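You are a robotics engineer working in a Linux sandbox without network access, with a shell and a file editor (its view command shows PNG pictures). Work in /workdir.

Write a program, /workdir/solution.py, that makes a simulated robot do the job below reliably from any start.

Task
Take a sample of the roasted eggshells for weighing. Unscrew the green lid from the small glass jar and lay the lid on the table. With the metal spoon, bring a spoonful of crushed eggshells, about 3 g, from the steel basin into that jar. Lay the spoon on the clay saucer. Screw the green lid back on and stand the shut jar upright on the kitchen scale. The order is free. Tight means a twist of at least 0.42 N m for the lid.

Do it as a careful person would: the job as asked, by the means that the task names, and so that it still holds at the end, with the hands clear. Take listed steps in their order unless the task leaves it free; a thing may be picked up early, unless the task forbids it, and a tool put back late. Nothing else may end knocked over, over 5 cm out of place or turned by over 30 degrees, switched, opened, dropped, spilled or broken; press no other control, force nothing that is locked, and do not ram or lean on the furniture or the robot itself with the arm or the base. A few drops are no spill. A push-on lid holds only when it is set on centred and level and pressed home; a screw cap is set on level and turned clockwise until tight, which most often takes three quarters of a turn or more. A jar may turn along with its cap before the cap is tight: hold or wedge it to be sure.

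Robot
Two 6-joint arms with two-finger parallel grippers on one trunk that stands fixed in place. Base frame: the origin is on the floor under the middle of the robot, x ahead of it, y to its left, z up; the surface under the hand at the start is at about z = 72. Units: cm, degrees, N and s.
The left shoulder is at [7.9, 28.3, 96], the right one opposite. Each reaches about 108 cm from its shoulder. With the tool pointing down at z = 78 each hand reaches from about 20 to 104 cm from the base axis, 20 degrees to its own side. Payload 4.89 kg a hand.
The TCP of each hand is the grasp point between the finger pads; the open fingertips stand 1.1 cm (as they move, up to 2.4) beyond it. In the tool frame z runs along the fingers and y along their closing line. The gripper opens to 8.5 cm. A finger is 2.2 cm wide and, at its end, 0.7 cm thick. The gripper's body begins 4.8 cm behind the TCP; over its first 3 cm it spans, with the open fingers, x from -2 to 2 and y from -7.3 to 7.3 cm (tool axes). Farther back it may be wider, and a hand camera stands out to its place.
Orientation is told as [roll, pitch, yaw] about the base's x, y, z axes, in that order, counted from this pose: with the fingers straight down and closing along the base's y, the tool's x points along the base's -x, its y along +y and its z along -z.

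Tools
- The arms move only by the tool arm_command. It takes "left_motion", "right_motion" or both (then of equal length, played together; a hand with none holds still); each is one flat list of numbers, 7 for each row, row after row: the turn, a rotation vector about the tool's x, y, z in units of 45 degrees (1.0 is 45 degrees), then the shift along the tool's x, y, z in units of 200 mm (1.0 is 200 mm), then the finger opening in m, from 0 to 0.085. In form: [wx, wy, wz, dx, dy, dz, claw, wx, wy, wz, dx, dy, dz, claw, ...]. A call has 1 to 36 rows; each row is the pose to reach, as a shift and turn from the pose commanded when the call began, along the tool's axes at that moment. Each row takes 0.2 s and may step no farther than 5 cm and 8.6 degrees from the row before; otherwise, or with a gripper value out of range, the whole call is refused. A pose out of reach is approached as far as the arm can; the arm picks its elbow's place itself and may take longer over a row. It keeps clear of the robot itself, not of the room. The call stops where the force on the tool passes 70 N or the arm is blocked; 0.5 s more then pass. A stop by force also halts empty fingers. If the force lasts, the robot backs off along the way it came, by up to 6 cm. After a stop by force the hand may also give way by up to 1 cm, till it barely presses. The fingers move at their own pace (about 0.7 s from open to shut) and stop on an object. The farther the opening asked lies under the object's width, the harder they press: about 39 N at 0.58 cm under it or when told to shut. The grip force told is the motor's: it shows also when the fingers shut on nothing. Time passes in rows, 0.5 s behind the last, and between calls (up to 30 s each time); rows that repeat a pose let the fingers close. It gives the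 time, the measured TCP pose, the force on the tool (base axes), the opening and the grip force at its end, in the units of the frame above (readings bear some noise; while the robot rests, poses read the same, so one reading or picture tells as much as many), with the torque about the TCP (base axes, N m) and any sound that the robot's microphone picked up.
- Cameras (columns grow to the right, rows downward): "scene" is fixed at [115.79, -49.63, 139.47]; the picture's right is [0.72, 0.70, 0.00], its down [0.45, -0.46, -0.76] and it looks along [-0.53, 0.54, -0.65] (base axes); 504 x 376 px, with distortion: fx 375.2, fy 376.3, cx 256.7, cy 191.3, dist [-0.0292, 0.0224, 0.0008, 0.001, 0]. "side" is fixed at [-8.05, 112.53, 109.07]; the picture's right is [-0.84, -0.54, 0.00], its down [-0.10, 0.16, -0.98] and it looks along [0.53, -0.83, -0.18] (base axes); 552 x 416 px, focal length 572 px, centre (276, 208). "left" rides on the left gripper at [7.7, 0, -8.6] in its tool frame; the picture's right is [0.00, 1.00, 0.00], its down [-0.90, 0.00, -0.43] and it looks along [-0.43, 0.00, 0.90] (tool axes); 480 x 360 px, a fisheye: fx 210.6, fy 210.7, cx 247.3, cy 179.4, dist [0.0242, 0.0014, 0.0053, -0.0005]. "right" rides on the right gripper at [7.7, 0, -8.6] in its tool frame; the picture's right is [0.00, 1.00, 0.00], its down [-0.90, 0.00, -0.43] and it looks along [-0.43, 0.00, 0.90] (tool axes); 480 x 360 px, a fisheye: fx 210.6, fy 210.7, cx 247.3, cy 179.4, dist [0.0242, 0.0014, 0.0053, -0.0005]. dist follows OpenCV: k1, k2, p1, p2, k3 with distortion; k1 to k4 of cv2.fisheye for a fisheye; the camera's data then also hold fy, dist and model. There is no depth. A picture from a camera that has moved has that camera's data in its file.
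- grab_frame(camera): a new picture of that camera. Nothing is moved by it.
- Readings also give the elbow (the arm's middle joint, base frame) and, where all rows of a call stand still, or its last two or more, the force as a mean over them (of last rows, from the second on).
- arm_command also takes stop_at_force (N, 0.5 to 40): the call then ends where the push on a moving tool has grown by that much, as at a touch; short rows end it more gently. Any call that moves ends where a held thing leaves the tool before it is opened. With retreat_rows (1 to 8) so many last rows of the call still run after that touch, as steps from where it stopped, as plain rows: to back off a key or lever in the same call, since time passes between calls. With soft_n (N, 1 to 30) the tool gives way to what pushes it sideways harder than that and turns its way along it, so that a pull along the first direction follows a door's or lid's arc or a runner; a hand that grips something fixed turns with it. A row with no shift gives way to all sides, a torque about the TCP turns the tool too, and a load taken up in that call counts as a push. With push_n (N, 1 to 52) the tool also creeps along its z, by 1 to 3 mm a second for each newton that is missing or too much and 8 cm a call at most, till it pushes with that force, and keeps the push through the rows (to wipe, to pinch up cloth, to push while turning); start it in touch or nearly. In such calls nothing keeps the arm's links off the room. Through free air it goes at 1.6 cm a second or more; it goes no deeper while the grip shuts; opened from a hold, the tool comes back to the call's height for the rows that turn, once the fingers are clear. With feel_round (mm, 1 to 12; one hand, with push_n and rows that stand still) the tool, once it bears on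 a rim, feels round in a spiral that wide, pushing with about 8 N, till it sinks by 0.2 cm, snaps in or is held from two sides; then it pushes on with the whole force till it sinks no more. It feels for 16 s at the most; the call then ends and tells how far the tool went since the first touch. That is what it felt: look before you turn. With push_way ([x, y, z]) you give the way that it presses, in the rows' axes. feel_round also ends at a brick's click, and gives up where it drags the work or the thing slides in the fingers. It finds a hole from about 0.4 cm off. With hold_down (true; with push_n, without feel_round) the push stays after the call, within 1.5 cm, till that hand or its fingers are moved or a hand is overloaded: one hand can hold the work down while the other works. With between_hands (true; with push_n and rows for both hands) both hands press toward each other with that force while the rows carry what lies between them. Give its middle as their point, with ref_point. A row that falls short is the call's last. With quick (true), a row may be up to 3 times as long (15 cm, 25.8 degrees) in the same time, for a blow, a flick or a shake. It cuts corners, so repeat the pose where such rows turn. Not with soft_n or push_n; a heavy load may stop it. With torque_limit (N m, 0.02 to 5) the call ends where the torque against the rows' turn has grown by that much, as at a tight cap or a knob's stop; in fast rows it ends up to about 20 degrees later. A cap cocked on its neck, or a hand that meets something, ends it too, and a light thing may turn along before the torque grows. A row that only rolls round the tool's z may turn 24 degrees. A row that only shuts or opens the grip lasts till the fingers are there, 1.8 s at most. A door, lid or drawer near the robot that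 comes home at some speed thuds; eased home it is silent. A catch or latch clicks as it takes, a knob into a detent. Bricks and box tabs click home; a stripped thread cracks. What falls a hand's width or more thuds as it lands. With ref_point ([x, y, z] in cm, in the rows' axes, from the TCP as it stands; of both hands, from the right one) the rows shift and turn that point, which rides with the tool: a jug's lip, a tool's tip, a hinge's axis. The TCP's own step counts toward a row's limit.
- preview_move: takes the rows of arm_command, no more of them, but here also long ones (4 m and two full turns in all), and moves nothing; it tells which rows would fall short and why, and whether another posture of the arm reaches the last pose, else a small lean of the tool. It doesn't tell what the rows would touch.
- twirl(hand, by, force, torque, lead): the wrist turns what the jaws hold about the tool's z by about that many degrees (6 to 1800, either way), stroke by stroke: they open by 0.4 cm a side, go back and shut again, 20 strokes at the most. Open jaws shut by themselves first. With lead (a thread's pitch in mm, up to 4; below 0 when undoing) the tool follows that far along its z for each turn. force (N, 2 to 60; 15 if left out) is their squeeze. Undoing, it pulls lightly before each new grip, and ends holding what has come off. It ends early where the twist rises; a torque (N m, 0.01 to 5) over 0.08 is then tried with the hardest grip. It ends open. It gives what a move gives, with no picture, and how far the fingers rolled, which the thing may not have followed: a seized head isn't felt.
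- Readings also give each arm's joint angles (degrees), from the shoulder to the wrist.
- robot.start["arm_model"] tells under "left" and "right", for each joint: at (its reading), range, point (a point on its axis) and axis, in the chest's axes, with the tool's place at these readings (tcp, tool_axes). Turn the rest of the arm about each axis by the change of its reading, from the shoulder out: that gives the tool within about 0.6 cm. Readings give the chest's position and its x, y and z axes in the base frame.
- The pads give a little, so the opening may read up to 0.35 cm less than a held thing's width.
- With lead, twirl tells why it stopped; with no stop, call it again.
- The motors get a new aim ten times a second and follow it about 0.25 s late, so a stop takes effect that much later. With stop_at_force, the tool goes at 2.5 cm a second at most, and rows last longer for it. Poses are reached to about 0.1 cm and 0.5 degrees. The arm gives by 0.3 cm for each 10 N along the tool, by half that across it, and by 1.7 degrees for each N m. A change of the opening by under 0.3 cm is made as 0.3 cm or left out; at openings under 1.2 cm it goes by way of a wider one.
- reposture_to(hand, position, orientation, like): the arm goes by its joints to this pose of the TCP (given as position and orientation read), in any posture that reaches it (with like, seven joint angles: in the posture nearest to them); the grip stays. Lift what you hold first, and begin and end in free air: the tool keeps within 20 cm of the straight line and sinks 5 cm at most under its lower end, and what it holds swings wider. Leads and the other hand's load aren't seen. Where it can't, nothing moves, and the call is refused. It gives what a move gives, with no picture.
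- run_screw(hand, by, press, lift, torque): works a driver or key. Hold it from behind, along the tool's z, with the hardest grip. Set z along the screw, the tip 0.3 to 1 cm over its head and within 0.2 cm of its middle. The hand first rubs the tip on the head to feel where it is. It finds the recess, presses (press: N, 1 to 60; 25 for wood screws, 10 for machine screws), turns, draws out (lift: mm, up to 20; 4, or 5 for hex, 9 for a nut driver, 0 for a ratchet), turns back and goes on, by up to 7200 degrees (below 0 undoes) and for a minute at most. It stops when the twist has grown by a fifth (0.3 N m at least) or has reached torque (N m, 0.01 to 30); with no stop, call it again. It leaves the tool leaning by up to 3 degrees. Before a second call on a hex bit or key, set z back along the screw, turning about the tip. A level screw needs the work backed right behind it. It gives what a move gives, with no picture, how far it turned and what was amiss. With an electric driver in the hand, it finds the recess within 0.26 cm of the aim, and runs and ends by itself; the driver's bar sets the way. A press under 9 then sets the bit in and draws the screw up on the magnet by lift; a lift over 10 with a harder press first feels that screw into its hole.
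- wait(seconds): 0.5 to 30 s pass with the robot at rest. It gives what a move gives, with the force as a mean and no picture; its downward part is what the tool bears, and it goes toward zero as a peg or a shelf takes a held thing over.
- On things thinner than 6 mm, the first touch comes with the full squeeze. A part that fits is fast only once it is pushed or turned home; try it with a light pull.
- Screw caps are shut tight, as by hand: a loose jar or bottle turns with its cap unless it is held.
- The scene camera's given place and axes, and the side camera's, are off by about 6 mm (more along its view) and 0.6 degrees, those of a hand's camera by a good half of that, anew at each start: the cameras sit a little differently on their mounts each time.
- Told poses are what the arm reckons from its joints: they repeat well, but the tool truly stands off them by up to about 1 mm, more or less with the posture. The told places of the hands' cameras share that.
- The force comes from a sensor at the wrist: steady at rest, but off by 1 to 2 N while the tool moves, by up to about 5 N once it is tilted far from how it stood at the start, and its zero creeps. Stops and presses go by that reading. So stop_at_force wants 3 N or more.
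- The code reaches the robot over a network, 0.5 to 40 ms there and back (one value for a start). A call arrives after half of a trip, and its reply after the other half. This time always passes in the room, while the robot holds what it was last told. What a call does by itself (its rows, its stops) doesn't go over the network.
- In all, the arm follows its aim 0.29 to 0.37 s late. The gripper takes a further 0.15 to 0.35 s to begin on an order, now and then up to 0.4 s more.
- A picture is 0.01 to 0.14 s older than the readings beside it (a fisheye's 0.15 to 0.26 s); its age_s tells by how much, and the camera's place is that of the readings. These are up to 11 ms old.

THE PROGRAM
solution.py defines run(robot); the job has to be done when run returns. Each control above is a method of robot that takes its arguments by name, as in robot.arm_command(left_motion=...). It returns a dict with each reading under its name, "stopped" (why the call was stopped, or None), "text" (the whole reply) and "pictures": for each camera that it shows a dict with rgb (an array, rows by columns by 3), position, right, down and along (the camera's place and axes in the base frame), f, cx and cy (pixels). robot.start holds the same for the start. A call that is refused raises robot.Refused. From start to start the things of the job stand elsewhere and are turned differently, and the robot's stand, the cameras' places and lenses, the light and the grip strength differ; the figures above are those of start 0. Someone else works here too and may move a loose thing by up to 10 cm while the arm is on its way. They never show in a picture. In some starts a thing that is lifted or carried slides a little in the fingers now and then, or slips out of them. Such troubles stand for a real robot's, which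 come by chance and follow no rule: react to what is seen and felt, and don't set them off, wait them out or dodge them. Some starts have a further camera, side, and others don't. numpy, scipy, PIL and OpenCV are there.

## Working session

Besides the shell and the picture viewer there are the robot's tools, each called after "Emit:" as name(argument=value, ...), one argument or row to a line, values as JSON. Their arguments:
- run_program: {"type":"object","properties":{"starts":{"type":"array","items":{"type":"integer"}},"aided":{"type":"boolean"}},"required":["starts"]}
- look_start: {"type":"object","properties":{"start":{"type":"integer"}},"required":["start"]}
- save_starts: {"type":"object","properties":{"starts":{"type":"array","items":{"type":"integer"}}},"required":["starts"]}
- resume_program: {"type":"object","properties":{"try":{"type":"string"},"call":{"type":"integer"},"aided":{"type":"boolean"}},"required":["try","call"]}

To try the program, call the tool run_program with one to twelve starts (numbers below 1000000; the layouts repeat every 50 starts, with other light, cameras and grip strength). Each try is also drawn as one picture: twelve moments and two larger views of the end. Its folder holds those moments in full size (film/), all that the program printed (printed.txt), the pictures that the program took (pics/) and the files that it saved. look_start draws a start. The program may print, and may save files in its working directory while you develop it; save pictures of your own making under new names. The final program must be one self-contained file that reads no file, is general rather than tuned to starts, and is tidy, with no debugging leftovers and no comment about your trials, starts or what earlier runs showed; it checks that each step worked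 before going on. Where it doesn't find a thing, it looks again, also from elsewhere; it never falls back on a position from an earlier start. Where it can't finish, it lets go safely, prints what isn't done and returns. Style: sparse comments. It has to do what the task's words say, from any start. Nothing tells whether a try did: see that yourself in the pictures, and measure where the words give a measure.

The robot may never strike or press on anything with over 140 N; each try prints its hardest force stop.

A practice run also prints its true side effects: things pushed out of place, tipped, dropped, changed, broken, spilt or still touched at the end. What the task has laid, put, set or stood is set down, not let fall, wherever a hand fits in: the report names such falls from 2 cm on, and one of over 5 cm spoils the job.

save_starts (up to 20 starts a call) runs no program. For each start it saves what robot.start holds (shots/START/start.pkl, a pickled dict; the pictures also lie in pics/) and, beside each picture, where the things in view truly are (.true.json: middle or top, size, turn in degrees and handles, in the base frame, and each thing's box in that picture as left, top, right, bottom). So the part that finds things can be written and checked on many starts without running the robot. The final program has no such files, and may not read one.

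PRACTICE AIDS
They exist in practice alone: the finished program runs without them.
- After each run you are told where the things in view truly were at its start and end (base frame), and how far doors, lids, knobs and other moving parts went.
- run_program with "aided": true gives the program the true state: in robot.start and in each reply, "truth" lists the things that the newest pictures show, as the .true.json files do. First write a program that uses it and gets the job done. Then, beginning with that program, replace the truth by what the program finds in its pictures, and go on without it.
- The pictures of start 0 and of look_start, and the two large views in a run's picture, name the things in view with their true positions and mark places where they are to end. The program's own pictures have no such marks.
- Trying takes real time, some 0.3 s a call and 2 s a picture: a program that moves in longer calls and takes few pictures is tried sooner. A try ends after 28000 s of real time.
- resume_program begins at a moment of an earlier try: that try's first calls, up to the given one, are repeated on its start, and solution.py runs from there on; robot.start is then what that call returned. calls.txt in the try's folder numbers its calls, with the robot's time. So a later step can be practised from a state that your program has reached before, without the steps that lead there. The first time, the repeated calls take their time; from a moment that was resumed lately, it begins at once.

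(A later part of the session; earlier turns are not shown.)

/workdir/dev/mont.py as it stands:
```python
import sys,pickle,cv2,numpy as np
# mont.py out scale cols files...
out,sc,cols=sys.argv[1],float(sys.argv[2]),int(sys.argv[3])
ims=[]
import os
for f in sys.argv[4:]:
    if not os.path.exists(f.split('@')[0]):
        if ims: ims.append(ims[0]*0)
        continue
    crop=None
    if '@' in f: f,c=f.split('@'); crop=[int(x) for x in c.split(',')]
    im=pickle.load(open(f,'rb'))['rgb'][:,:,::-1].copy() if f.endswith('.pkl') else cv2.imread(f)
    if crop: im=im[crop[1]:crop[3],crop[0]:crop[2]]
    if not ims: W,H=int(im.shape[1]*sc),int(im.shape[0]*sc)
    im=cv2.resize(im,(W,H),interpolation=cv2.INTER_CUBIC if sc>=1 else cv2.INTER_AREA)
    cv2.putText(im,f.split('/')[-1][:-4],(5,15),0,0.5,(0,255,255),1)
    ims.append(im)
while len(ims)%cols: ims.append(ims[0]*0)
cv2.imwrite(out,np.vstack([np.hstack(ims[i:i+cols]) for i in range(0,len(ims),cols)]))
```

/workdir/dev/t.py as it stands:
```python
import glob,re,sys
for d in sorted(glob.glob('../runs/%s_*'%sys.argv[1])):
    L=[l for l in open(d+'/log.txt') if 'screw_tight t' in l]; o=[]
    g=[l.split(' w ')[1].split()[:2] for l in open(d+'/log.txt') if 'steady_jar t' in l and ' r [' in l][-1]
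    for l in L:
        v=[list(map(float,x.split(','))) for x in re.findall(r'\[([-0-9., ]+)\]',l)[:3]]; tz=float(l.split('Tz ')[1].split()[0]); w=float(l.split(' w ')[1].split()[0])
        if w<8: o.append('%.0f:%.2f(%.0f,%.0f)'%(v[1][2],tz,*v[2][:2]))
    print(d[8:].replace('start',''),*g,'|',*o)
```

Emit:
run_program(
  starts=[35,85,107,56,82,79,86,88,61,62,72,77],
)

```text
start 35: the program ran to its end; ended at 659 s after 451 calls; force stops 0; side effects: none; picture: runs/018_start35/film.png
truly, at the start (base frame, cm): sample jar middle [55.8, 13.6, 77.4], turned 93.0 degrees; spoon middle [50.1, 36.5, 72.9], turned 74.0 degrees; steel basin middle [85.0, 30.0, 77.3], turned -90.0 degrees; plant saucer middle [49.7, -36.3, 73.4], turned 60.0 degrees; kitchen scale pan top [78.3, -26.5, 73.8], turned -88.0 degrees; kitchen scale tare button middle [68.1, -32.3, 73.9], slid to -0.0 (shut 0.0, open 0.2); kitchen scale middle [76.5, -26.5, 72.9], turned -88.0 degrees; lid middle [55.8, 13.6, 82.4], turned 93.0 degrees; hand scoop middle [76.5, -43.5, 74.1], turned -4.0 degrees; plastic canister middle [86.2, 0.0, 81.9], turned -87.0 degrees; lid middle [101.5, -30.0, 88.4], turned -105.0 degrees; blue canister cap middle [85.8, 7.6, 90.7], turned -87.0 degrees; small batch jar middle [101.5, -30.0, 80.4], turned -105.0 degrees; measuring jug middle [75.0, -60.0, 79.2], turned -110.0 degrees; white bottle cap middle [88.1, 59.3, 109.9], turned -46.0 degrees; funnel middle [97.1, 33.6, 84.3], turned -115.0 degrees
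truly, at the end (base frame, cm): sample jar middle [78.3, -25.9, 79.2], turned 98.0 degrees; spoon middle [46.4, -35.6, 74.6], turned -17.0 degrees; steel basin middle [85.0, 30.0, 77.3], turned -90.0 degrees; plant saucer middle [49.7, -36.3, 73.4], turned 60.0 degrees; kitchen scale pan top [78.3, -26.5, 73.8], turned -88.0 degrees; lid middle [78.3, -25.9, 84.2], turned -125.0 degrees; kitchen scale tare button middle [68.1, -32.3, 73.9], slid to -0.0 (shut 0.0, open 0.2); kitchen scale middle [76.5, -26.5, 72.9], turned -88.0 degrees; hand scoop middle [76.5, -43.5, 74.1], turned -4.0 degrees; plastic canister middle [86.2, 0.0, 81.9], turned -87.0 degrees; lid middle [101.5, -30.0, 88.4], turned -105.0 degrees; small batch jar middle [101.5, -30.0, 80.4], turned -105.0 degrees; measuring jug middle [75.0, -60.0, 79.2], turned -110.0 degrees; blue canister cap middle [85.8, 7.6, 90.7], turned -87.0 degrees; wooden spoon middle [100.0, -42.0, 72.8], turned 0.0 degrees
truly, parts that move: kitchen scale tare button slides from 0 (shut) to 2 (open) mm: -0 at the start, -0 to -0 on the way, -0 at the end
Done.

start 85: the program ran to its end; ended at 527 s after 370 calls; force stops 0; side effects: none; picture: runs/018_start85/film.png
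truly, at the start (base frame, cm): sample jar middle [55.8, 13.6, 77.4], turned 93.0 degrees; spoon middle [50.1, 36.5, 72.9], turned 74.0 degrees; steel basin middle [85.0, 30.0, 77.3], turned -90.0 degrees; plant saucer middle [49.7, -36.3, 73.4], turned 60.0 degrees; kitchen scale pan top [78.3, -26.5, 73.8], turned -88.0 degrees; lid middle [55.8, 13.6, 82.4], turned 93.0 degrees; kitchen scale middle [76.5, -26.5, 72.9], turned -88.0 degrees; kitchen scale tare button middle [68.1, -32.3, 73.9], slid to -0.0 (shut 0.0, open 0.2); plastic canister middle [86.2, 0.0, 81.9], turned -87.0 degrees; blue canister cap middle [85.8, 7.6, 90.7], turned -87.0 degrees; hand scoop middle [76.5, -43.5, 74.1], turned -4.0 degrees; lid middle [101.5, -30.0, 88.4], turned -105.0 degrees; small batch jar middle [101.5, -30.0, 80.4], turned -105.0 degrees; measuring jug middle [75.0, -60.0, 79.2], turned -110.0 degrees
truly, at the end (base frame, cm): sample jar middle [78.3, -26.3, 79.2], turned 98.0 degrees; spoon middle [46.6, -35.3, 74.6], turned -16.0 degrees; steel basin middle [85.0, 30.0, 77.3], turned -90.0 degrees; plant saucer middle [49.7, -36.3, 73.4], turned 60.0 degrees; kitchen scale pan top [78.3, -26.5, 73.8], turned -88.0 degrees; lid middle [78.3, -26.3, 84.2], turned -127.0 degrees; kitchen scale tare button middle [68.1, -32.3, 73.9], slid to -0.0 (shut 0.0, open 0.2); kitchen scale middle [76.5, -26.5, 72.9], turned -88.0 degrees; hand scoop middle [76.5, -43.5, 74.1], turned -4.0 degrees; plastic canister middle [86.2, 0.0, 81.9], turned -87.0 degrees; lid middle [101.5, -30.0, 88.4], turned -105.0 degrees; small batch jar middle [101.5, -30.0, 80.4], turned -105.0 degrees; measuring jug middle [75.0, -60.0, 79.2], turned -110.0 degrees; blue canister cap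 middle [85.8, 7.6, 90.7], turned -87.0 degrees; wooden spoon middle [100.0, -42.0, 72.8], turned 0.0 degrees
truly, parts that move: kitchen scale tare button slides from 0 (shut) to 2 (open) mm: -0 at the start, -0 to -0 on the way, -0 at the end
Done.

start 107: the program ran to its end; ended at 518 s after 369 calls; force stops 0; side effects: none; picture: runs/018_start107/film.png
truly, at the start (base frame, cm): sample jar middle [54.2, 19.9, 77.4], turned -46.0 degrees; spoon middle [34.6, 12.0, 72.9], turned -81.0 degrees; steel basin middle [80.0, 30.0, 77.3], turned -90.0 degrees; plant saucer middle [47.5, -32.4, 73.4], turned -132.0 degrees; kitchen scale pan top [73.3, -26.5, 73.8], turned -88.0 degrees; lid middle [54.2, 19.9, 82.4], turned -46.0 degrees; kitchen scale tare button middle [63.1, -32.3, 73.9], slid to -0.0 (shut 0.0, open 0.2); big vinegar bottle middle [83.1, 59.3, 91.3], turned -46.0 degrees; kitchen scale middle [71.5, -26.5, 72.9], turned -88.0 degrees; plastic canister middle [81.2, 0.0, 81.9], turned -87.0 degrees; funnel middle [92.1, 33.6, 84.3], turned -115.0 degrees; blue canister cap middle [80.8, 7.6, 90.7], turned -87.0 degrees; hand scoop middle [71.5, -43.5, 74.1], turned -4.0 degrees
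truly, at the end (base frame, cm): sample jar middle [73.3, -26.3, 79.2], turned -42.0 degrees; spoon middle [44.3, -31.4, 74.6], turned -16.0 degrees; steel basin middle [80.0, 30.0, 77.3], turned -90.0 degrees; plant saucer middle [47.5, -32.4, 73.4], turned -132.0 degrees; kitchen scale pan top [73.3, -26.5, 73.8], turned -88.0 degrees; lid middle [73.3, -26.3, 84.2], turned 99.0 degrees; kitchen scale tare button middle [63.1, -32.3, 73.9], slid to -0.0 (shut 0.0, open 0.2); kitchen scale middle [71.5, -26.5, 72.9], turned -88.0 degrees; hand scoop middle [71.5, -43.5, 74.1], turned -4.0 degrees; plastic canister middle [81.2, 0.0, 81.9], turned -87.0 degrees; lid middle [96.5, -30.0, 88.4], turned -105.0 degrees; blue canister cap middle [80.8, 7.6, 90.7], turned -87.0 degrees; small batch jar middle [96.5, -30.0, 80.4], turned -105.0 degrees; measuring jug middle [70.0, -60.0, 79.2], turned -110.0 degrees; wooden spoon middle [95.0, -42.0, 72.8], turned 0.0 degrees
truly, parts that move: kitchen scale tare button slides from 0 (shut) to 2 (open) mm: -0 at the start, -0 to -0 on the way, -0 at the end
Trying to spoon the sample into the jar: the left arm stopped: stopped in row 3 (left hand): the held thing left the tool; the commanded pose is now the measured one.
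Trying to spoon the sample into the jar: the left arm stopped: stopped in row 9 (left hand): the held thing left the tool; the commanded pose is now the measured one.
Done.

start 56: the program ran to its end; ended at 494 s after 343 calls; force stops 0; side effects: none; picture: runs/018_start56/film.png
truly, at the start (base frame, cm): sample jar middle [44.3, 11.5, 77.4], turned -41.0 degrees; spoon middle [44.6, 46.4, 72.9], turned 163.0 degrees; steel basin middle [80.0, 30.0, 77.3], turned -90.0 degrees; plant saucer middle [39.2, -9.7, 73.4], turned -174.0 degrees; kitchen scale pan top [73.3, -26.5, 73.8], turned -88.0 degrees; kitchen scale tare button middle [63.1, -32.3, 73.9], slid to -0.0 (shut 0.0, open 0.2); kitchen scale middle [71.5, -26.5, 72.9], turned -88.0 degrees; plastic canister middle [81.2, 0.0, 81.9], turned -87.0 degrees; blue canister cap middle [80.8, 7.6, 90.7], turned -87.0 degrees; white bottle cap middle [83.1, 59.3, 109.9], turned -46.0 degrees; lid middle [44.3, 11.5, 82.4], turned -41.0 degrees; hand scoop middle [71.5, -43.5, 74.1], turned -4.0 degrees; big vinegar bottle middle [83.1, 59.3, 91.3], turned -46.0 degrees; funnel middle [92.1, 33.6, 84.3], turned -115.0 degrees; lid middle [96.5, -30.0, 88.4], turned -105.0 degrees; small batch jar middle [96.5, -30.0, 80.4], turned -105.0 degrees
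truly, at the end (base frame, cm): sample jar middle [73.5, -26.6, 79.2], turned -41.0 degrees; spoon middle [36.0, -8.7, 74.6], turned -13.0 degrees; steel basin middle [80.0, 30.0, 77.3], turned -90.0 degrees; plant saucer middle [39.2, -9.7, 73.4], turned -174.0 degrees; kitchen scale pan top [73.3, -26.5, 73.8], turned -88.0 degrees; lid middle [73.5, -26.6, 84.2], turned 99.0 degrees; kitchen scale tare button middle [63.1, -32.3, 73.9], slid to -0.0 (shut 0.0, open 0.2); kitchen scale middle [71.5, -26.5, 72.9], turned -88.0 degrees; hand scoop middle [71.5, -43.5, 74.1], turned -4.0 degrees; plastic canister middle [81.2, 0.0, 81.9], turned -87.0 degrees; lid middle [96.5, -30.0, 88.4], turned -105.0 degrees; blue canister cap middle [80.8, 7.6, 90.7], turned -87.0 degrees; small batch jar middle [96.5, -30.0, 80.4], turned -105.0 degrees; measuring jug middle [70.0, -60.0, 79.2], turned -110.0 degrees; wooden spoon middle [95.0, -42.0, 72.8], turned 0.0 degrees
truly, parts that move: kitchen scale tare button slides from 0 (shut) to 2 (open) mm: -0 at the start, -0 to -0 on the way, -0 at the end
Done.

start 82: the program ran to its end; ended at 480 s after 329 calls; force stops 0; side effects: none; picture: runs/018_start82/film.png
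truly, at the start (base frame, cm): sample jar middle [43.1, 9.9, 77.4], turned -104.0 degrees; spoon middle [42.3, 46.9, 72.9], turned -77.0 degrees; steel basin middle [80.0, 35.0, 77.3], turned -90.0 degrees; plant saucer middle [45.6, -19.1, 73.4], turned 112.0 degrees; kitchen scale pan top [73.3, -21.5, 73.8], turned -88.0 degrees; blue canister cap middle [80.8, 12.6, 90.7], turned -87.0 degrees; lid middle [43.1, 9.9, 82.4], turned -104.0 degrees; plastic canister middle [81.2, 5.0, 81.9], turned -87.0 degrees; kitchen scale middle [71.5, -21.5, 72.9], turned -88.0 degrees; kitchen scale tare button middle [63.1, -27.3, 73.9], slid to -0.0 (shut 0.0, open 0.2); lid middle [96.5, -25.0, 88.4], turned -105.0 degrees; hand scoop middle [71.5, -38.5, 74.1], turned -4.0 degrees; funnel middle [92.1, 38.6, 84.3], turned -115.0 degrees; small batch jar middle [96.5, -25.0, 80.4], turned -105.0 degrees; white bottle cap middle [83.1, 64.3, 109.9], turned -46.0 degrees
truly, at the end (base frame, cm): sample jar middle [73.2, -21.5, 79.2], turned -108.0 degrees; spoon middle [42.3, -18.2, 74.6], turned -12.0 degrees; steel basin middle [80.0, 35.0, 77.3], turned -90.0 degrees; plant saucer middle [45.6, -19.1, 73.4], turned 112.0 degrees; kitchen scale pan top [73.3, -21.5, 73.8], turned -88.0 degrees; lid middle [73.2, -21.5, 84.2], turned 24.0 degrees; kitchen scale tare button middle [63.1, -27.3, 73.9], slid to -0.0 (shut 0.0, open 0.2); kitchen scale middle [71.5, -21.5, 72.9], turned -88.0 degrees; hand scoop middle [71.5, -38.5, 74.1], turned -4.0 degrees; plastic canister middle [81.2, 5.0, 81.9], turned -87.0 degrees; lid middle [96.5, -25.0, 88.4], turned -105.0 degrees; blue canister cap middle [80.8, 12.6, 90.7], turned -87.0 degrees; small batch jar middle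 [96.5, -25.0, 80.4], turned -105.0 degrees; measuring jug middle [70.0, -55.0, 79.2], turned -110.0 degrees; wooden spoon middle [95.0, -37.0, 72.8], turned 0.0 degrees
truly, parts that move: kitchen scale tare button slides from 0 (shut) to 2 (open) mm: -0 at the start, -0 to -0 on the way, -0 at the end
Done.

start 79: the program ran to its end; ended at 455 s after 324 calls; force stops 0; side effects: none; picture: runs/018_start79/film.png
truly, at the start (base frame, cm): sample jar middle [63.9, 0.2, 77.4], turned 95.0 degrees; spoon middle [49.3, 31.2, 72.9], turned -162.0 degrees; steel basin middle [80.0, 30.0, 77.3], turned -90.0 degrees; plant saucer middle [47.8, -21.5, 73.4], turned -53.0 degrees; kitchen scale pan top [73.3, -26.5, 73.8], turned -88.0 degrees; lid middle [63.9, 0.2, 82.4], turned 95.0 degrees; kitchen scale tare button middle [63.1, -32.3, 73.9], slid to -0.0 (shut 0.0, open 0.2); blue canister cap middle [80.8, 7.6, 90.7], turned -87.0 degrees; kitchen scale middle [71.5, -26.5, 72.9], turned -88.0 degrees; plastic canister middle [81.2, 0.0, 81.9], turned -87.0 degrees; hand scoop middle [71.5, -43.5, 74.1], turned -4.0 degrees; funnel middle [92.1, 33.6, 84.3], turned -115.0 degrees
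truly, at the end (base frame, cm): sample jar middle [72.9, -26.4, 79.2], turned 101.0 degrees; spoon middle [44.8, -20.8, 74.6], turned -12.0 degrees; steel basin middle [80.0, 30.0, 77.3], turned -90.0 degrees; plant saucer middle [47.8, -21.5, 73.4], turned -53.0 degrees; kitchen scale pan top [73.3, -26.5, 73.8], turned -88.0 degrees; lid middle [72.9, -26.4, 84.2], turned -122.0 degrees; kitchen scale tare button middle [63.1, -32.3, 73.9], slid to -0.0 (shut 0.0, open 0.2); kitchen scale middle [71.5, -26.5, 72.9], turned -88.0 degrees; hand scoop middle [71.5, -43.5, 74.1], turned -4.0 degrees; plastic canister middle [81.2, 0.0, 81.9], turned -87.0 degrees; lid middle [96.5, -30.0, 88.4], turned -105.0 degrees; blue canister cap middle [80.8, 7.6, 90.7], turned -87.0 degrees; small batch jar middle [96.5, -30.0, 80.4], turned -105.0 degrees; measuring jug middle [70.0, -60.0, 79.2], turned -110.0 degrees; wooden spoon middle [95.0, -42.0, 72.8], turned 0.0 degrees
truly, parts that move: kitchen scale tare button slides from 0 (shut) to 2 (open) mm: -0 at the start, -0 to -0 on the way, -0 at the end
Done.

start 86: the program ran to its end; ended at 562 s after 395 calls; force stops 0; side effects: none; picture: runs/018_start86/film.png
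truly, at the start (base frame, cm): sample jar middle [55.0, 0.8, 77.4], turned 90.0 degrees; spoon middle [33.3, 14.6, 72.9], turned -105.0 degrees; steel basin middle [80.0, 25.0, 77.3], turned -90.0 degrees; plant saucer middle [38.2, -31.5, 73.4], turned 146.0 degrees; kitchen scale pan top [73.3, -31.5, 73.8], turned -88.0 degrees; kitchen scale tare button middle [63.1, -37.3, 73.9], slid to -0.0 (shut 0.0, open 0.2); blue canister cap middle [80.8, 2.6, 90.7], turned -87.0 degrees; kitchen scale middle [71.5, -31.5, 72.9], turned -88.0 degrees; lid middle [96.5, -35.0, 88.4], turned -105.0 degrees; white bottle cap middle [83.1, 54.3, 109.9], turned -46.0 degrees; hand scoop middle [71.5, -48.5, 74.1], turned -4.0 degrees; lid middle [55.0, 0.8, 82.4], turned 90.0 degrees; funnel middle [92.1, 28.6, 84.3], turned -115.0 degrees; measuring jug middle [70.0, -65.0, 79.2], turned -110.0 degrees; big vinegar bottle middle [83.1, 54.3, 91.3], turned -46.0 degrees; small batch jar middle [96.5, -35.0, 80.4], turned -105.0 degrees
truly, at the end (base frame, cm): sample jar middle [73.0, -31.7, 79.2], turned 91.0 degrees; spoon middle [35.7, -29.7, 74.6], turned -36.0 degrees; steel basin middle [80.0, 25.0, 77.3], turned -90.0 degrees; plant saucer middle [38.2, -31.5, 73.4], turned 146.0 degrees; kitchen scale pan top [73.3, -31.5, 73.8], turned -88.0 degrees; lid middle [73.0, -31.7, 84.2], turned -130.0 degrees; kitchen scale tare button middle [63.1, -37.3, 73.9], slid to -0.0 (shut 0.0, open 0.2); kitchen scale middle [71.5, -31.5, 72.9], turned -88.0 degrees; hand scoop middle [71.5, -48.5, 74.1], turned -4.0 degrees; plastic canister middle [81.2, -5.0, 81.9], turned -87.0 degrees; lid middle [96.5, -35.0, 88.4], turned -105.0 degrees; small batch jar middle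 [96.5, -35.0, 80.4], turned -105.0 degrees; measuring jug middle [70.0, -65.0, 79.2], turned -110.0 degrees; blue canister cap middle [80.8, 2.6, 90.7], turned -87.0 degrees; wooden spoon middle [95.0, -47.0, 72.8], turned 0.0 degrees; funnel middle [91.6, 28.5, 83.7], turned -103.0 degrees
truly, parts that move: kitchen scale tare button slides from 0 (shut) to 2 (open) mm: -0 at the start, -0 to -0 on the way, -0 at the end
Trying to spoon the sample into the jar: the spoon has turned in the fingers.
Done.

start 88: the program ran to its end; ended at 462 s after 350 calls; force stops 0; side effects: none; picture: runs/018_start88/film.png
truly, at the start (base frame, cm): sample jar middle [46.5, 11.1, 77.4], turned 124.0 degrees; spoon middle [39.8, 26.2, 72.9], turned 42.0 degrees; steel basin middle [80.0, 30.0, 77.3], turned -90.0 degrees; plant saucer middle [36.4, -35.3, 73.4], turned 10.0 degrees; kitchen scale pan top [73.3, -26.5, 73.8], turned -88.0 degrees; kitchen scale middle [71.5, -26.5, 72.9], turned -88.0 degrees; kitchen scale tare button middle [63.1, -32.3, 73.9], slid to -0.0 (shut 0.0, open 0.2); lid middle [96.5, -30.0, 88.4], turned -105.0 degrees; white bottle cap middle [83.1, 59.3, 109.9], turned -46.0 degrees; plastic canister middle [81.2, 0.0, 81.9], turned -87.0 degrees; lid middle [46.5, 11.1, 82.4], turned 124.0 degrees; blue canister cap middle [80.8, 7.6, 90.7], turned -87.0 degrees; funnel middle [92.1, 33.6, 84.3], turned -115.0 degrees; big vinegar bottle middle [83.1, 59.3, 91.3], turned -46.0 degrees; hand scoop middle [71.5, -43.5, 74.1], turned -4.0 degrees; small batch jar middle [96.5, -30.0, 80.4], turned -105.0 degrees
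truly, at the end (base frame, cm): sample jar middle [73.3, -26.5, 79.2], turned 133.0 degrees; spoon middle [37.0, -31.8, 74.6], turned -98.0 degrees; steel basin middle [80.0, 30.0, 77.3], turned -90.0 degrees; plant saucer middle [36.4, -35.3, 73.4], turned 10.0 degrees; kitchen scale pan top [73.3, -26.5, 73.8], turned -88.0 degrees; lid middle [73.3, -26.5, 84.2], turned -94.0 degrees; kitchen scale tare button middle [63.1, -32.3, 73.9], slid to -0.0 (shut 0.0, open 0.2); kitchen scale middle [71.5, -26.5, 72.9], turned -88.0 degrees; hand scoop middle [71.5, -43.5, 74.1], turned -4.0 degrees; plastic canister middle [81.2, 0.0, 81.9], turned -87.0 degrees; lid middle [96.5, -30.0, 88.4], turned -105.0 degrees; blue canister cap middle [80.8, 7.6, 90.7], turned -87.0 degrees; small batch jar middle [96.5, -30.0, 80.4], turned -105.0 degrees; measuring jug middle [70.0, -60.0, 79.2], turned -110.0 degrees; wooden spoon middle [95.0, -42.0, 72.8], turned 0.0 degrees
truly, parts that move: kitchen scale tare button slides from 0 (shut) to 2 (open) mm: -0 at the start, -0 to -0 on the way, -0 at the end
Done.

start 61: the program ran to its end; ended at 448 s after 321 calls; force stops 0; side effects: none; picture: runs/018_start61/film.png
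truly, at the start (base frame, cm): sample jar middle [56.4, -8.0, 77.4], turned -138.0 degrees; spoon middle [37.8, 31.0, 72.9], turned 139.0 degrees; steel basin middle [80.0, 25.0, 77.3], turned -90.0 degrees; plant saucer middle [37.5, -12.9, 73.4], turned -23.0 degrees; kitchen scale pan top [73.3, -31.5, 73.8], turned -88.0 degrees; kitchen scale tare button middle [63.1, -37.3, 73.9], slid to -0.0 (shut 0.0, open 0.2); lid middle [56.4, -8.0, 82.4], turned -138.0 degrees; blue canister cap middle [80.8, 2.6, 90.7], turned -87.0 degrees; kitchen scale middle [71.5, -31.5, 72.9], turned -88.0 degrees; funnel middle [92.1, 28.6, 84.3], turned -115.0 degrees; hand scoop middle [71.5, -48.5, 74.1], turned -4.0 degrees; plastic canister middle [81.2, -5.0, 81.9], turned -87.0 degrees; big vinegar bottle middle [83.1, 54.3, 91.3], turned -46.0 degrees; lid middle [96.5, -35.0, 88.4], turned -105.0 degrees; white bottle cap middle [83.1, 54.3, 109.9], turned -46.0 degrees; measuring jug middle [70.0, -65.0, 79.2], turned -110.0 degrees
truly, at the end (base frame, cm): sample jar middle [72.9, -31.8, 79.2], turned -138.0 degrees; spoon middle [34.5, -12.1, 74.6], turned -14.0 degrees; steel basin middle [80.0, 25.0, 77.3], turned -90.0 degrees; plant saucer middle [37.5, -12.9, 73.4], turned -23.0 degrees; kitchen scale pan top [73.3, -31.5, 73.8], turned -88.0 degrees; lid middle [72.9, -31.8, 84.2], turned 1.0 degrees; kitchen scale tare button middle [63.1, -37.3, 73.9], slid to -0.0 (shut 0.0, open 0.2); kitchen scale middle [71.5, -31.5, 72.9], turned -88.0 degrees; hand scoop middle [71.5, -48.5, 74.1], turned -4.0 degrees; plastic canister middle [81.2, -5.0, 81.9], turned -87.0 degrees; lid middle [96.5, -35.0, 88.4], turned -105.0 degrees; small batch jar middle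 [96.5, -35.0, 80.4], turned -105.0 degrees; measuring jug middle [70.0, -65.0, 79.2], turned -110.0 degrees; blue canister cap middle [80.8, 2.6, 90.7], turned -87.0 degrees; wooden spoon middle [95.0, -47.0, 72.8], turned 0.0 degrees
truly, parts that move: kitchen scale tare button slides from 0 (shut) to 2 (open) mm: -0 at the start, -0 to -0 on the way, -0 at the end
Done.

start 62: the program ran to its end; ended at 426 s after 309 calls; force stops 0; side effects: none; picture: runs/018_start62/film.png
truly, at the start (base frame, cm): sample jar middle [42.8, -3.6, 77.4], turned -156.0 degrees; spoon middle [39.6, 49.8, 72.9], turned 67.0 degrees; steel basin middle [85.0, 30.0, 77.3], turned -90.0 degrees; plant saucer middle [42.9, -39.5, 73.4], turned 77.0 degrees; kitchen scale pan top [78.3, -26.5, 73.8], turned -88.0 degrees; lid middle [42.8, -3.6, 82.4], turned -156.0 degrees; kitchen scale tare button middle [68.1, -32.3, 73.9], slid to -0.0 (shut 0.0, open 0.2); kitchen scale middle [76.5, -26.5, 72.9], turned -88.0 degrees; blue canister cap middle [85.8, 7.6, 90.7], turned -87.0 degrees; plastic canister middle [86.2, 0.0, 81.9], turned -87.0 degrees; hand scoop middle [76.5, -43.5, 74.1], turned -4.0 degrees
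truly, at the end (base frame, cm): sample jar middle [77.9, -26.4, 79.2], turned -152.0 degrees; spoon middle [40.1, -37.4, 74.6], turned -35.0 degrees; steel basin middle [85.0, 30.0, 77.3], turned -90.0 degrees; plant saucer middle [42.9, -39.5, 73.4], turned 77.0 degrees; kitchen scale pan top [78.3, -26.5, 73.8], turned -88.0 degrees; lid middle [77.9, -26.4, 84.2], turned -10.0 degrees; kitchen scale tare button middle [68.1, -32.3, 73.9], slid to -0.0 (shut 0.0, open 0.2); kitchen scale middle [76.5, -26.5, 72.9], turned -88.0 degrees; hand scoop middle [76.5, -43.5, 74.1], turned -4.0 degrees; plastic canister middle [86.2, 0.0, 81.9], turned -87.0 degrees; lid middle [101.5, -30.0, 88.4], turned -105.0 degrees; small batch jar middle [101.5, -30.0, 80.4], turned -105.0 degrees; measuring jug middle [75.0, -60.0, 79.2], turned -110.0 degrees; blue canister cap middle [85.8, 7.6, 90.7], turned -87.0 degrees; wooden spoon middle [100.0, -42.0, 72.8], turned 0.0 degrees
truly, parts that move: kitchen scale tare button slides from 0 (shut) to 2 (open) mm: -0 at the start, -0 to -0 on the way, -0 at the end
Done.

start 72: the program ran to its end; ended at 404 s after 295 calls; force stops 0; side effects: none; picture: runs/018_start72/film.png
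truly, at the start (base frame, cm): sample jar middle [52.5, -11.3, 77.4], turned 84.0 degrees; spoon middle [47.5, 46.2, 72.9], turned -58.0 degrees; steel basin middle [80.0, 25.0, 77.3], turned -90.0 degrees; plant saucer middle [47.5, -37.6, 73.4], turned 121.0 degrees; kitchen scale pan top [73.3, -31.5, 73.8], turned -88.0 degrees; lid middle [52.5, -11.3, 82.4], turned 84.0 degrees; kitchen scale middle [71.5, -31.5, 72.9], turned -88.0 degrees; kitchen scale tare button middle [63.1, -37.3, 73.9], slid to -0.0 (shut 0.0, open 0.2); blue canister cap middle [80.8, 2.6, 90.7], turned -87.0 degrees; plastic canister middle [81.2, -5.0, 81.9], turned -87.0 degrees; funnel middle [92.1, 28.6, 84.3], turned -115.0 degrees; lid middle [96.5, -35.0, 88.4], turned -105.0 degrees; hand scoop middle [71.5, -48.5, 74.1], turned -4.0 degrees; white bottle cap middle [83.1, 54.3, 109.9], turned -46.0 degrees; big vinegar bottle middle [83.1, 54.3, 91.3], turned -46.0 degrees; small batch jar middle [96.5, -35.0, 80.4], turned -105.0 degrees
truly, at the end (base frame, cm): sample jar middle [72.9, -31.6, 79.2], turned 79.0 degrees; spoon middle [44.5, -36.8, 74.6], turned -18.0 degrees; steel basin middle [80.0, 25.0, 77.3], turned -90.0 degrees; plant saucer middle [47.5, -37.6, 73.4], turned 121.0 degrees; kitchen scale pan top [73.3, -31.5, 73.8], turned -88.0 degrees; lid middle [72.9, -31.6, 84.2], turned -138.0 degrees; kitchen scale tare button middle [63.1, -37.3, 73.9], slid to -0.0 (shut 0.0, open 0.2); kitchen scale middle [71.5, -31.5, 72.9], turned -88.0 degrees; hand scoop middle [71.5, -48.5, 74.1], turned -4.0 degrees; plastic canister middle [81.2, -5.0, 81.9], turned -87.0 degrees; lid middle [96.5, -35.0, 88.4], turned -105.0 degrees; small batch jar middle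 [96.5, -35.0, 80.4], turned -105.0 degrees; measuring jug middle [70.0, -65.0, 79.2], turned -110.0 degrees; blue canister cap middle [80.8, 2.6, 90.7], turned -87.0 degrees; wooden spoon middle [95.0, -47.0, 72.8], turned 0.0 degrees
truly, parts that move: kitchen scale tare button slides from 0 (shut) to 2 (open) mm: -0 at the start, -0 to -0 on the way, -0 at the end
Done.

start 77: the program ran to its end; ended at 437 s after 306 calls; force stops 0; side effects: none; picture: runs/018_start77/film.png
truly, at the start (base frame, cm): sample jar middle [41.4, -5.6, 77.4], turned -27.0 degrees; spoon middle [35.9, 17.3, 72.9], turned 88.0 degrees; steel basin middle [75.0, 30.0, 77.3], turned -90.0 degrees; plant saucer middle [42.6, -33.6, 73.4], turned 50.0 degrees; kitchen scale pan top [68.3, -26.4, 73.8], turned -88.0 degrees; blue canister cap middle [75.8, 7.6, 90.7], turned -87.0 degrees; lid middle [41.4, -5.6, 82.4], turned -27.0 degrees; kitchen scale tare button middle [58.1, -32.3, 73.9], slid to -0.0 (shut 0.0, open 0.2); plastic canister middle [76.2, 0.0, 81.9], turned -87.0 degrees; kitchen scale middle [66.5, -26.5, 72.9], turned -88.0 degrees; hand scoop middle [66.5, -43.5, 74.1], turned -4.0 degrees; lid middle [91.5, -30.0, 88.4], turned -105.0 degrees; measuring jug middle [65.0, -60.0, 79.2], turned -110.0 degrees; funnel middle [87.1, 33.7, 84.3], turned -115.0 degrees; small batch jar middle [91.5, -30.0, 80.4], turned -105.0 degrees
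truly, at the end (base frame, cm): sample jar middle [68.0, -26.6, 79.2], turned -23.0 degrees; spoon middle [39.3, -32.4, 74.6], turned -20.0 degrees; steel basin middle [75.0, 30.0, 77.3], turned -90.0 degrees; plant saucer middle [42.6, -33.6, 73.4], turned 50.0 degrees; kitchen scale pan top [68.3, -26.4, 73.8], turned -88.0 degrees; lid middle [68.0, -26.6, 84.2], turned 114.0 degrees; kitchen scale tare button middle [58.1, -32.3, 73.9], slid to -0.0 (shut 0.0, open 0.2); kitchen scale middle [66.5, -26.5, 72.9], turned -88.0 degrees; hand scoop middle [66.5, -43.5, 74.1], turned -4.0 degrees; blue canister cap middle [75.8, 7.6, 90.7], turned -87.0 degrees; plastic canister middle [76.2, 0.0, 81.9], turned -87.0 degrees; lid middle [91.5, -30.0, 88.4], turned -105.0 degrees; small batch jar middle [91.5, -30.0, 80.4], turned -105.0 degrees; measuring jug middle [65.0, -60.0, 79.2], turned -110.0 degrees; wooden spoon middle [90.0, -42.0, 72.8], turned 0.0 degrees; funnel middle [86.7, 33.5, 83.8], turned -106.0 degrees
truly, parts that move: kitchen scale tare button slides from 0 (shut) to 2 (open) mm: -0 at the start, -0 to -0 on the way, -0 at the end
Done.
```

```bash
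cd /workdir/dev; rm -rf src_v5; cp -r src src_v5; ./sm 018 60; python t.py '018'; for d in ../runs/018_*; do ls $d/p*_end.pkl|tail -1|sed 's/$/@140,60,360,300/'; done > f.txt; python mont.py m2.png 1.1 6 $(cat f.txt)
```

```text
== 018_start107: [136 spoon the sample into the jar: the left arm stopped: stopped] [158 spoon the sample into the jar: the left arm stopped: stopped] s0.0(1.10) s9.2(1.10) s0.0(1.09) s4.7(1.09) JAR=5.0@210 s0.0(1.23) s1.6(1.23) JAR=7.0@228 [363 Done.] 
== 018_start35: s0.0(1.10) s5.0(1.10) JAR=4.0@188 s0.0(1.23) s7.2(1.23) s3.2(1.15) s8.0(1.15) s0.0(1.04) s0.0(1.04) s6.0(1.21) s0.0(1.17) s0.0(1.17) s0.0(1.34) s0.0(1.51) s0.0(1.67) s1.0(1.84) JAR=5.0@261 s0.0(1.97) s1.0(1.97) s0.0(2.07) s1.3(2.07) JAR=6.0@289 s0.0(2.16) s1.0(2.16) JAR=7.0@307 [445 Done.] 
== 018_start56: s0.0(1.10) s6.1(1.10) JAR=5.0@168 s0.0(1.19) s6.4(1.19) s0.0(1.11) s3.7(1.11) JAR=9.0@196 [337 Done.] 
== 018_start61: s0.0(1.10) s8.0(1.10) JAR=10.0@178 [315 Done.] 
== 018_start62: s0.0(1.10) s8.9(1.10) JAR=9.0@159 [303 Done.] 
== 018_start72: s0.0(1.10) s8.3(1.10) JAR=9.0@151 [289 Done.] 
== 018_start77: s0.0(1.10) s9.7(1.10) s0.0(1.07) s7.8(1.07) JAR=9.0@163 [300 Done.] 
== 018_start79: s0.0(1.10) s8.0(1.10) JAR=9.0@178 [318 Done.] 
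== 018_start82: s0.0(1.10) s6.4(1.10) JAR=6.0@157 s0.0(1.18) s3.7(1.18) s2.9(1.15) s1.4(1.15) JAR=8.0@185 [323 Done.] 
== 018_start85: s0.0(1.10) s4.5(1.10) JAR=4.0@169 s0.0(1.25) s8.0(1.25) s0.0(1.14) s0.3(1.14) s3.7(1.30) JAR=6.0@202 s0.0(1.34) s0.0(1.34) s2.1(1.44) JAR=9.0@225 [364 Done.] 
== 018_start86: s0.0(1.10) s8.0(1.10) JAR=5.0@166 s0.0(1.13) s7.6(1.13) s2.1(1.00) s4.4(1.00) s0.0(0.99) s0.0(0.99) s0.0(1.12) s0.0(1.25) s1.6(1.38) JAR=6.0@219 s0.0(1.46) s0.0(1.46) [233 spoon the sample into the jar: the spoon has turned in the f] JAR=7.0@251 [389 Done.] 
== 018_start88: s0.0(1.10) s3.9(1.10) s0.0(1.27) s7.6(1.27) JAR=7.0@187 [344 Done.] 
018_107 8.15 28.6 | -135:0.09(0,-1) -120:-0.24(0,1) -121:0.41(0,-0) -124:0.53(1,-2) -127:0.62(1,-1) -130:0.71(1,-0) -133:0.80(2,-0) -132:0.56(2,0)
018_35 8.28 37.4 | -135:0.07(1,1) -119:-0.45(-1,1) -121:0.36(-1,1) -124:0.51(-0,-0) -126:0.59(1,-0) -129:0.67(0,1) -132:0.77(-0,0) -132:0.52(0,1)
018_56 8.16 44.2 | -135:0.06(-1,0) -121:-0.49(-1,-1) -122:0.28(-2,1) -124:0.53(0,-2) -127:0.62(-1,-1) -130:0.70(-1,-0) -133:0.77(-0,-2) -132:0.56(0,-1)
018_61 8.1 36.2 | -135:0.03(0,0) -120:-0.42(-1,-0) -121:0.40(2,-2) -124:0.52(1,-1) -127:0.60(2,-0) -130:0.67(0,-1) -133:0.77(0,-0) -132:0.62(1,0)
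018_62 8.32 38.7 | -135:0.08(1,-1) -121:-0.48(-1,1) -122:0.48(1,-0) -125:0.52(1,0) -127:0.62(0,0) -130:0.71(1,-0) -130:0.52(0,-0)
018_72 8.31 36.7 | -135:0.11(0,0) -119:-0.43(-2,1) -120:0.35(0,-0) -123:0.55(0,-0) -126:0.62(1,-0) -129:0.55(1,2) -132:0.68(2,4) -134:0.75(1,3) -134:0.53(1,5)
018_77 8.32 39.8 | -135:0.09(0,0) -120:-0.45(-1,1) -122:0.25(-1,1) -124:0.53(0,0) -127:0.62(2,0) -130:0.72(0,-0) -133:0.80(1,-0) -132:0.53(-0,0)
018_79 8.2 34.8 | -135:0.08(1,-0) -120:-0.45(-0,-0) -122:0.24(1,-0) -124:0.56(1,-1) -127:0.62(1,-1) -130:0.71(2,-1) -133:0.78(1,-1) -132:0.55(0,-1)
018_82 8.12 30.9 | -135:0.02(1,0) -119:-0.46(-1,0) -120:0.37(1,-0) -123:0.49(1,0) -126:0.57(0,-0) -129:0.67(2,-1) -131:0.76(1,-1) -131:0.49(1,-1)
018_85 8.32 29.9 | -135:0.09(0,1) -120:-0.48(-0,0) -122:0.35(2,1) -124:0.56(1,-1) -127:0.63(2,-0) -130:0.71(1,0) -133:0.81(1,0) -132:0.56(0,0)
018_86 8.36 37.7 | -135:0.07(0,0) -120:-0.37(-1,0) -121:0.33(1,-1) -124:0.55(0,-0) -126:0.60(0,-1) -129:0.70(0,-1) -132:0.79(1,-1) -132:0.58(1,-1)
018_88 8.32 35.5 | -135:0.09(-0,-0) -121:-0.48(-0,-0) -122:0.19(1,-1) -125:0.52(1,-1) -127:0.61(-1,-0) -130:0.70(-0,-1) -130:0.45(0,-1)
```

View /workdir/dev/m2.png

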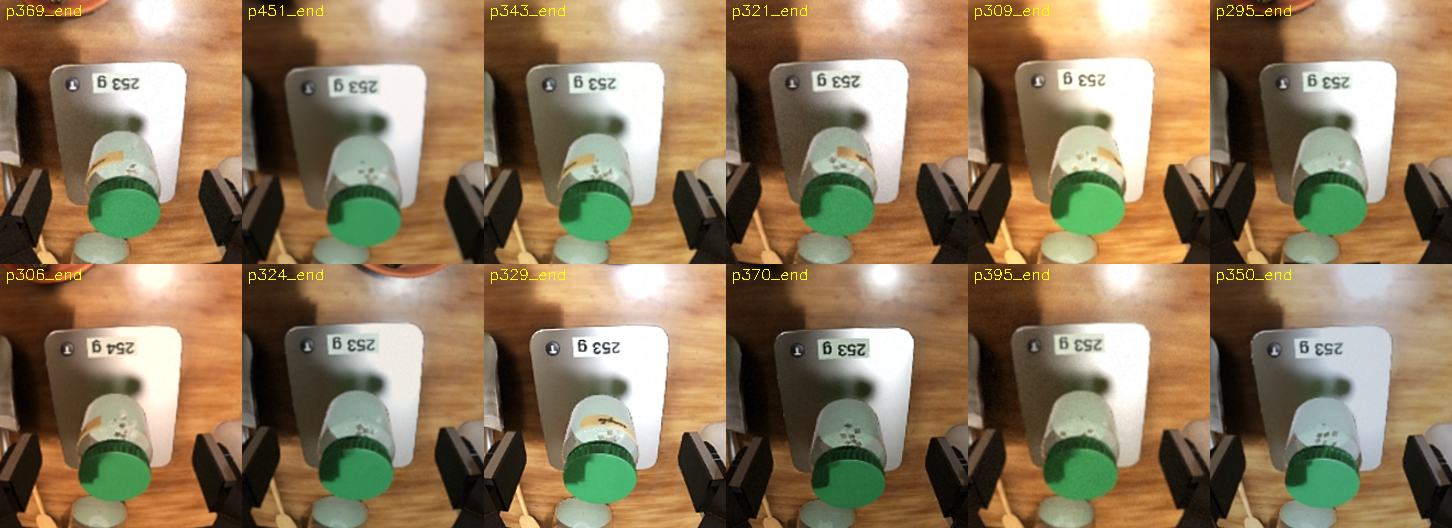

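```bash
cd /workdir/dev; ls ../runs/018_start86/*.pkl | xargs -n1 basename | tr '\n' ' '; echo; cat mont.py; ./lg 018_start35 95 160 | cut -c1-170
```

```text
p004_search.pkl p008_search.pkl p013_search.pkl p017_search.pkl p020_hover_over_lid.pkl p023_calibrate.pkl p026_calibrate.pkl p029_calibrate.pkl p032_hover_over_lid.pkl p036_search.pkl p040_hover_over_lid.pkl p049_hover_over_lid.pkl p054_steady_jar.pkl p057_steady_jar.pkl p064_steady_jar.pkl p123_hover_over_lid.pkl p127_take_spoon.pkl p132_take_spoon.pkl p136_take_spoon.pkl p141_take_spoon.pkl p154_check_spoon.pkl p159_check_spoon.pkl p165_look_into_jar.pkl p168_look_into_jar.pkl p172_check_spoon.pkl p177_check_spoon.pkl p182_check_spoon.pkl p187_check_spoon.pkl p192_check_spoon.pkl p197_check_spoon.pkl p202_check_spoon.pkl p207_check_spoon.pkl p212_check_spoon.pkl p218_look_into_jar.pkl p221_look_into_jar.pkl p225_check_spoon.pkl p230_check_spoon.pkl p235_check_spoon.pkl p250_look_into_jar.pkl p253_look_into_jar.pkl p270_hover_over_lid.pkl p307_shut_jar.pkl p316_search.pkl p319_hover_over_lid.pkl p322_calibrate.pkl p325_calibrate.pkl p328_calibrate.pkl p331_hover_over_lid.pkl p340_hover_over_lid.pkl p344_search.pkl p349_take_spoon.pkl p354_take_spoon.pkl p372_put_spoon_away.pkl p378_put_spoon_away.pkl p388_put_spoon_away.pkl p392_end.pkl p395_end.pkl 
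import sys,pickle,cv2,numpy as np
# mont.py out scale cols files...
out,sc,cols=sys.argv[1],float(sys.argv[2]),int(sys.argv[3])
ims=[]
import os
for f in sys.argv[4:]:
    if not os.path.exists(f.split('@')[0]):
        if ims: ims.append(ims[0]*0)
        continue
    crop=None
    if '@' in f: f,c=f.split('@'); crop=[int(x) for x in c.split(',')]
    im=pickle.load(open(f,'rb'))['rgb'][:,:,::-1].copy() if f.endswith('.pkl') else cv2.imread(f)
    if crop: im=im[crop[1]:crop[3],crop[0]:crop[2]]
    if not ims: W,H=int(im.shape[1]*sc),int(im.shape[0]*sc)
    im=cv2.resize(im,(W,H),interpolation=cv2.INTER_CUBIC if sc>=1 else cv2.INTER_AREA)
    cv2.putText(im,f.split('/')[-1][:-4],(5,15),0,0.5,(0,255,255),1)
    ims.append(im)
while len(ims)%cols: ims.append(ims[0]*0)
cv2.imwrite(out,np.vstack([np.hstack(ims[i:i+cols]) for i in range(0,len(ims),cols)]))
95 steady_jar t 112.0 r [62.73 15.73 77.48] [0.0 -60.0 90.2] F [1.5 0.1 -0.3] Tz 0.11 w 8.28 37.4
 FIND lid [62.47 16.82 83.1 ] yaw 0.0 score 0.43 z 83.22 
98 open_jar t 115.3 l [62.39 16.85 86.09] [0.1 0.0 -45.1] F [-0.5 0.3 0.4] Tz -0.01 w 8.53 0.1
99 grip_top t 117.1 l [62.42 16.86 83.16] [0.0 0.1 -45.0] F [-0.2 0.7 -0.1] Tz -0.01 w 8.53 0.1
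101 grip_top t 120.0 l [62.52 16.94 83.31] [0.3 0.0 -44.9] F [3.5 3.2 1.6] Tz -0.01 w 7.16 37.7
103 grip_top t 121.8 l [62.6 16.98 83.33] [0.1 0.0 -45.0] F [-2.0 -0.4 3.5] Tz -0.04 w 7.16 37.1
105 open_jar t 124.6 l [62.59 16.99 83.32] [0.2 0.0 -45.0] F [0.1 0.3 -0.4] Tz -0.01 w 8.53 0.0
106 grip_top t 126.5 l [62.61 16.97 83.21] [-0.2 0.0 -135.2] F [0.0 0.0 0.0] Tz -0.01 w 8.53 0.1
107 grip_top t 127.3 l [62.61 16.97 83.2] [-0.2 0.0 -135.0] F [-0.1 0.0 -0.2] Tz -0.02 w 8.53 0.1
109 grip_top t 130.3 l [62.63 16.94 83.29] [0.3 0.0 -135.0] F [1.9 -1.6 2.5] Tz 0.0 w 7.04 37.7
111 grip_top t 132.1 l [62.65 16.92 83.28] [0.1 0.0 -135.0] F [0.6 -0.2 2.4] Tz 0.01 w 7.04 37.6
113 open_jar t 136.6 l [62.71 16.97 83.37] [0.2 -0.1 -45.1] F [2.3 2.5 2.9] Tz -0.08 w 7.04 38.5
114 lift_lid t 137.8 l [62.65 17.03 83.47] [0.3 0.0 -45.0] F [3.6 2.1 -4.4] Tz -0.1 w 7.04 38.0
116 lift_lid t 139.6 l [62.69 16.99 83.38] [0.3 -0.1 -45.0] F [2.4 3.0 2.4] Tz -0.06 w 7.04 38.2
117 open_jar t 141.2 l [62.71 17.01 83.37] [0.1 -0.1 -45.0] F [-0.1 0.6 -0.6] Tz -0.01 w 8.53 0.2
118 grip_top t 143.1 l [62.62 16.89 83.27] [0.1 -0.1 -135.1] F [0.5 0.6 0.2] Tz -0.01 w 8.53 0.1
119 grip_top t 143.9 l [62.62 16.89 83.27] [0.1 -0.1 -134.9] F [0.4 0.7 0.0] Tz 0.0 w 8.53 0.0
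121 grip_top t 146.7 l [62.6 16.92 83.3] [-0.1 0.0 -134.9] F [0.3 0.1 -0.6] Tz 0.0 w 7.16 37.3
123 open_jar t 150.8 l [62.71 16.94 83.43] [0.3 -0.2 -45.0] F [4.5 0.0 -0.3] Tz -0.08 w 7.16 37.9
124 lift_lid t 152.0 l [62.68 16.97 83.53] [0.3 -0.2 -45.0] F [5.5 -0.2 -6.4] Tz -0.06 w 7.16 37.2
126 lift_lid t 153.8 l [62.71 16.93 83.41] [0.2 -0.1 -45.0] F [4.0 0.7 -1.1] Tz -0.08 w 7.16 37.4
127 open_jar t 155.8 l [62.77 16.93 83.42] [0.1 -0.1 -45.0] F [-0.2 0.1 -0.6] Tz -0.01 w 8.53 0.0
128 grip_top t 157.7 l [62.61 16.92 83.43] [0.1 -0.1 -135.1] F [-0.2 0.3 0.5] Tz 0.0 w 8.53 0.0
129 grip_top t 158.5 l [62.61 16.93 83.43] [0.1 -0.1 -134.9] F [0.0 0.3 0.1] Tz 0.0 w 8.53 0.0
131 grip_top t 161.6 l [62.6 16.94 83.46] [-0.1 0.0 -134.9] F [0.2 0.3 3.2] Tz 0.0 w 7.04 37.8
133 open_jar t 165.7 l [62.7 16.98 83.57] [0.3 -0.3 -44.8] F [4.5 -0.1 2.1] Tz -0.08 w 7.04 37.9
134 lift_lid t 166.9 l [62.68 16.97 83.66] [0.3 -0.2 -44.7] F [5.5 0.3 -5.6] Tz -0.06 w 7.04 37.3
136 lift_lid t 168.7 l [62.71 16.97 83.55] [0.2 -0.1 -44.8] F [4.1 1.2 1.1] Tz -0.07 w 7.04 38.1
137 open_jar t 170.8 l [62.76 16.97 83.54] [0.1 -0.1 -44.9] F [-0.4 0.5 0.1] Tz 0.0 w 8.53 0.0
138 grip_top t 172.6 l [62.61 16.92 83.48] [0.0 -0.1 -135.1] F [0.3 0.0 -0.3] Tz -0.01 w 8.53 0.0
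139 grip_top t 173.4 l [62.61 16.92 83.48] [0.0 -0.1 -134.9] F [0.1 0.0 -0.2] Tz 0.0 w 8.53 0.0
141 grip_top t 176.4 l [62.61 16.93 83.5] [0.0 -0.1 -134.8] F [0.4 0.2 -0.2] Tz 0.0 w 7.16 37.6
143 open_jar t 180.5 l [62.69 17.0 83.59] [0.2 -0.1 -45.0] F [4.6 -0.5 -0.1] Tz -0.02 w 7.16 37.9
144 lift_lid t 181.7 l [62.63 16.95 83.94] [0.1 0.0 -44.7] F [4.1 0.0 -1.4] Tz -0.01 w 7.16 37.4
146 lift_lid t 183.7 l [62.6 16.98 84.41] [0.1 0.0 -44.8] F [-0.3 0.2 -0.6] Tz -0.02 w 7.16 37.7
148 lift_lid t 185.9 l [62.56 16.97 85.61] [0.1 0.0 -45.0] F [0.1 0.6 0.2] Tz -0.01 w 7.16 37.5
149 lay_lid t 188.8 l [45.58 16.92 75.29] [0.0 -0.1 0.0] F [-0.2 0.3 0.2] Tz 0.0 w 7.16 37.7
150 lay_lid t 190.9 l [45.53 16.91 73.64] [0.0 0.0 0.0] F [0.1 0.3 0.7] Tz 0.0 w 7.16 38.0 !! [TOUCH]
151 lay_lid t 192.2 l [45.52 16.91 73.64] [0.0 0.0 0.0] F [0.2 0.3 0.4] Tz 0.0 w 8.53 0.1
152 hover_over_lid t 193.2 l [45.54 16.92 77.97] [0.0 -0.1 0.0] F [-0.2 0.5 0.1] Tz 0.0 w 8.53 0.0
 FIND lid [45.16 16.92 73.5 ] yaw 0.0 score 0.56 z 73.73 
156 take_spoon t 198.7 l [53.86 39.63 88.15] [-0.3 30.0 -105.1] F [-0.9 0.2 0.8] Tz -0.07 w 8.53 0.2
 FIND spoon [53.68 39.6 72. ] yaw 73.9 score 0.45 z 72.00 
160 take_spoon t 201.1 l [53.67 39.6 88.06] [-0.3 30.0 -106.1] F [0.0 0.4 0.7] Tz -0.01 w 8.53 0.0
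```

```bash
cd /workdir/dev; d=../runs/018_start86; python mont.py m.png 1.0 3 $d/p159_check_spoon.pkl $d/p165_look_into_jar.pkl $d/p168_look_into_jar.pkl $d/p212_check_spoon.pkl $d/p235_check_spoon.pkl $d/p392_end.pkl
```

```text
(no output)
```

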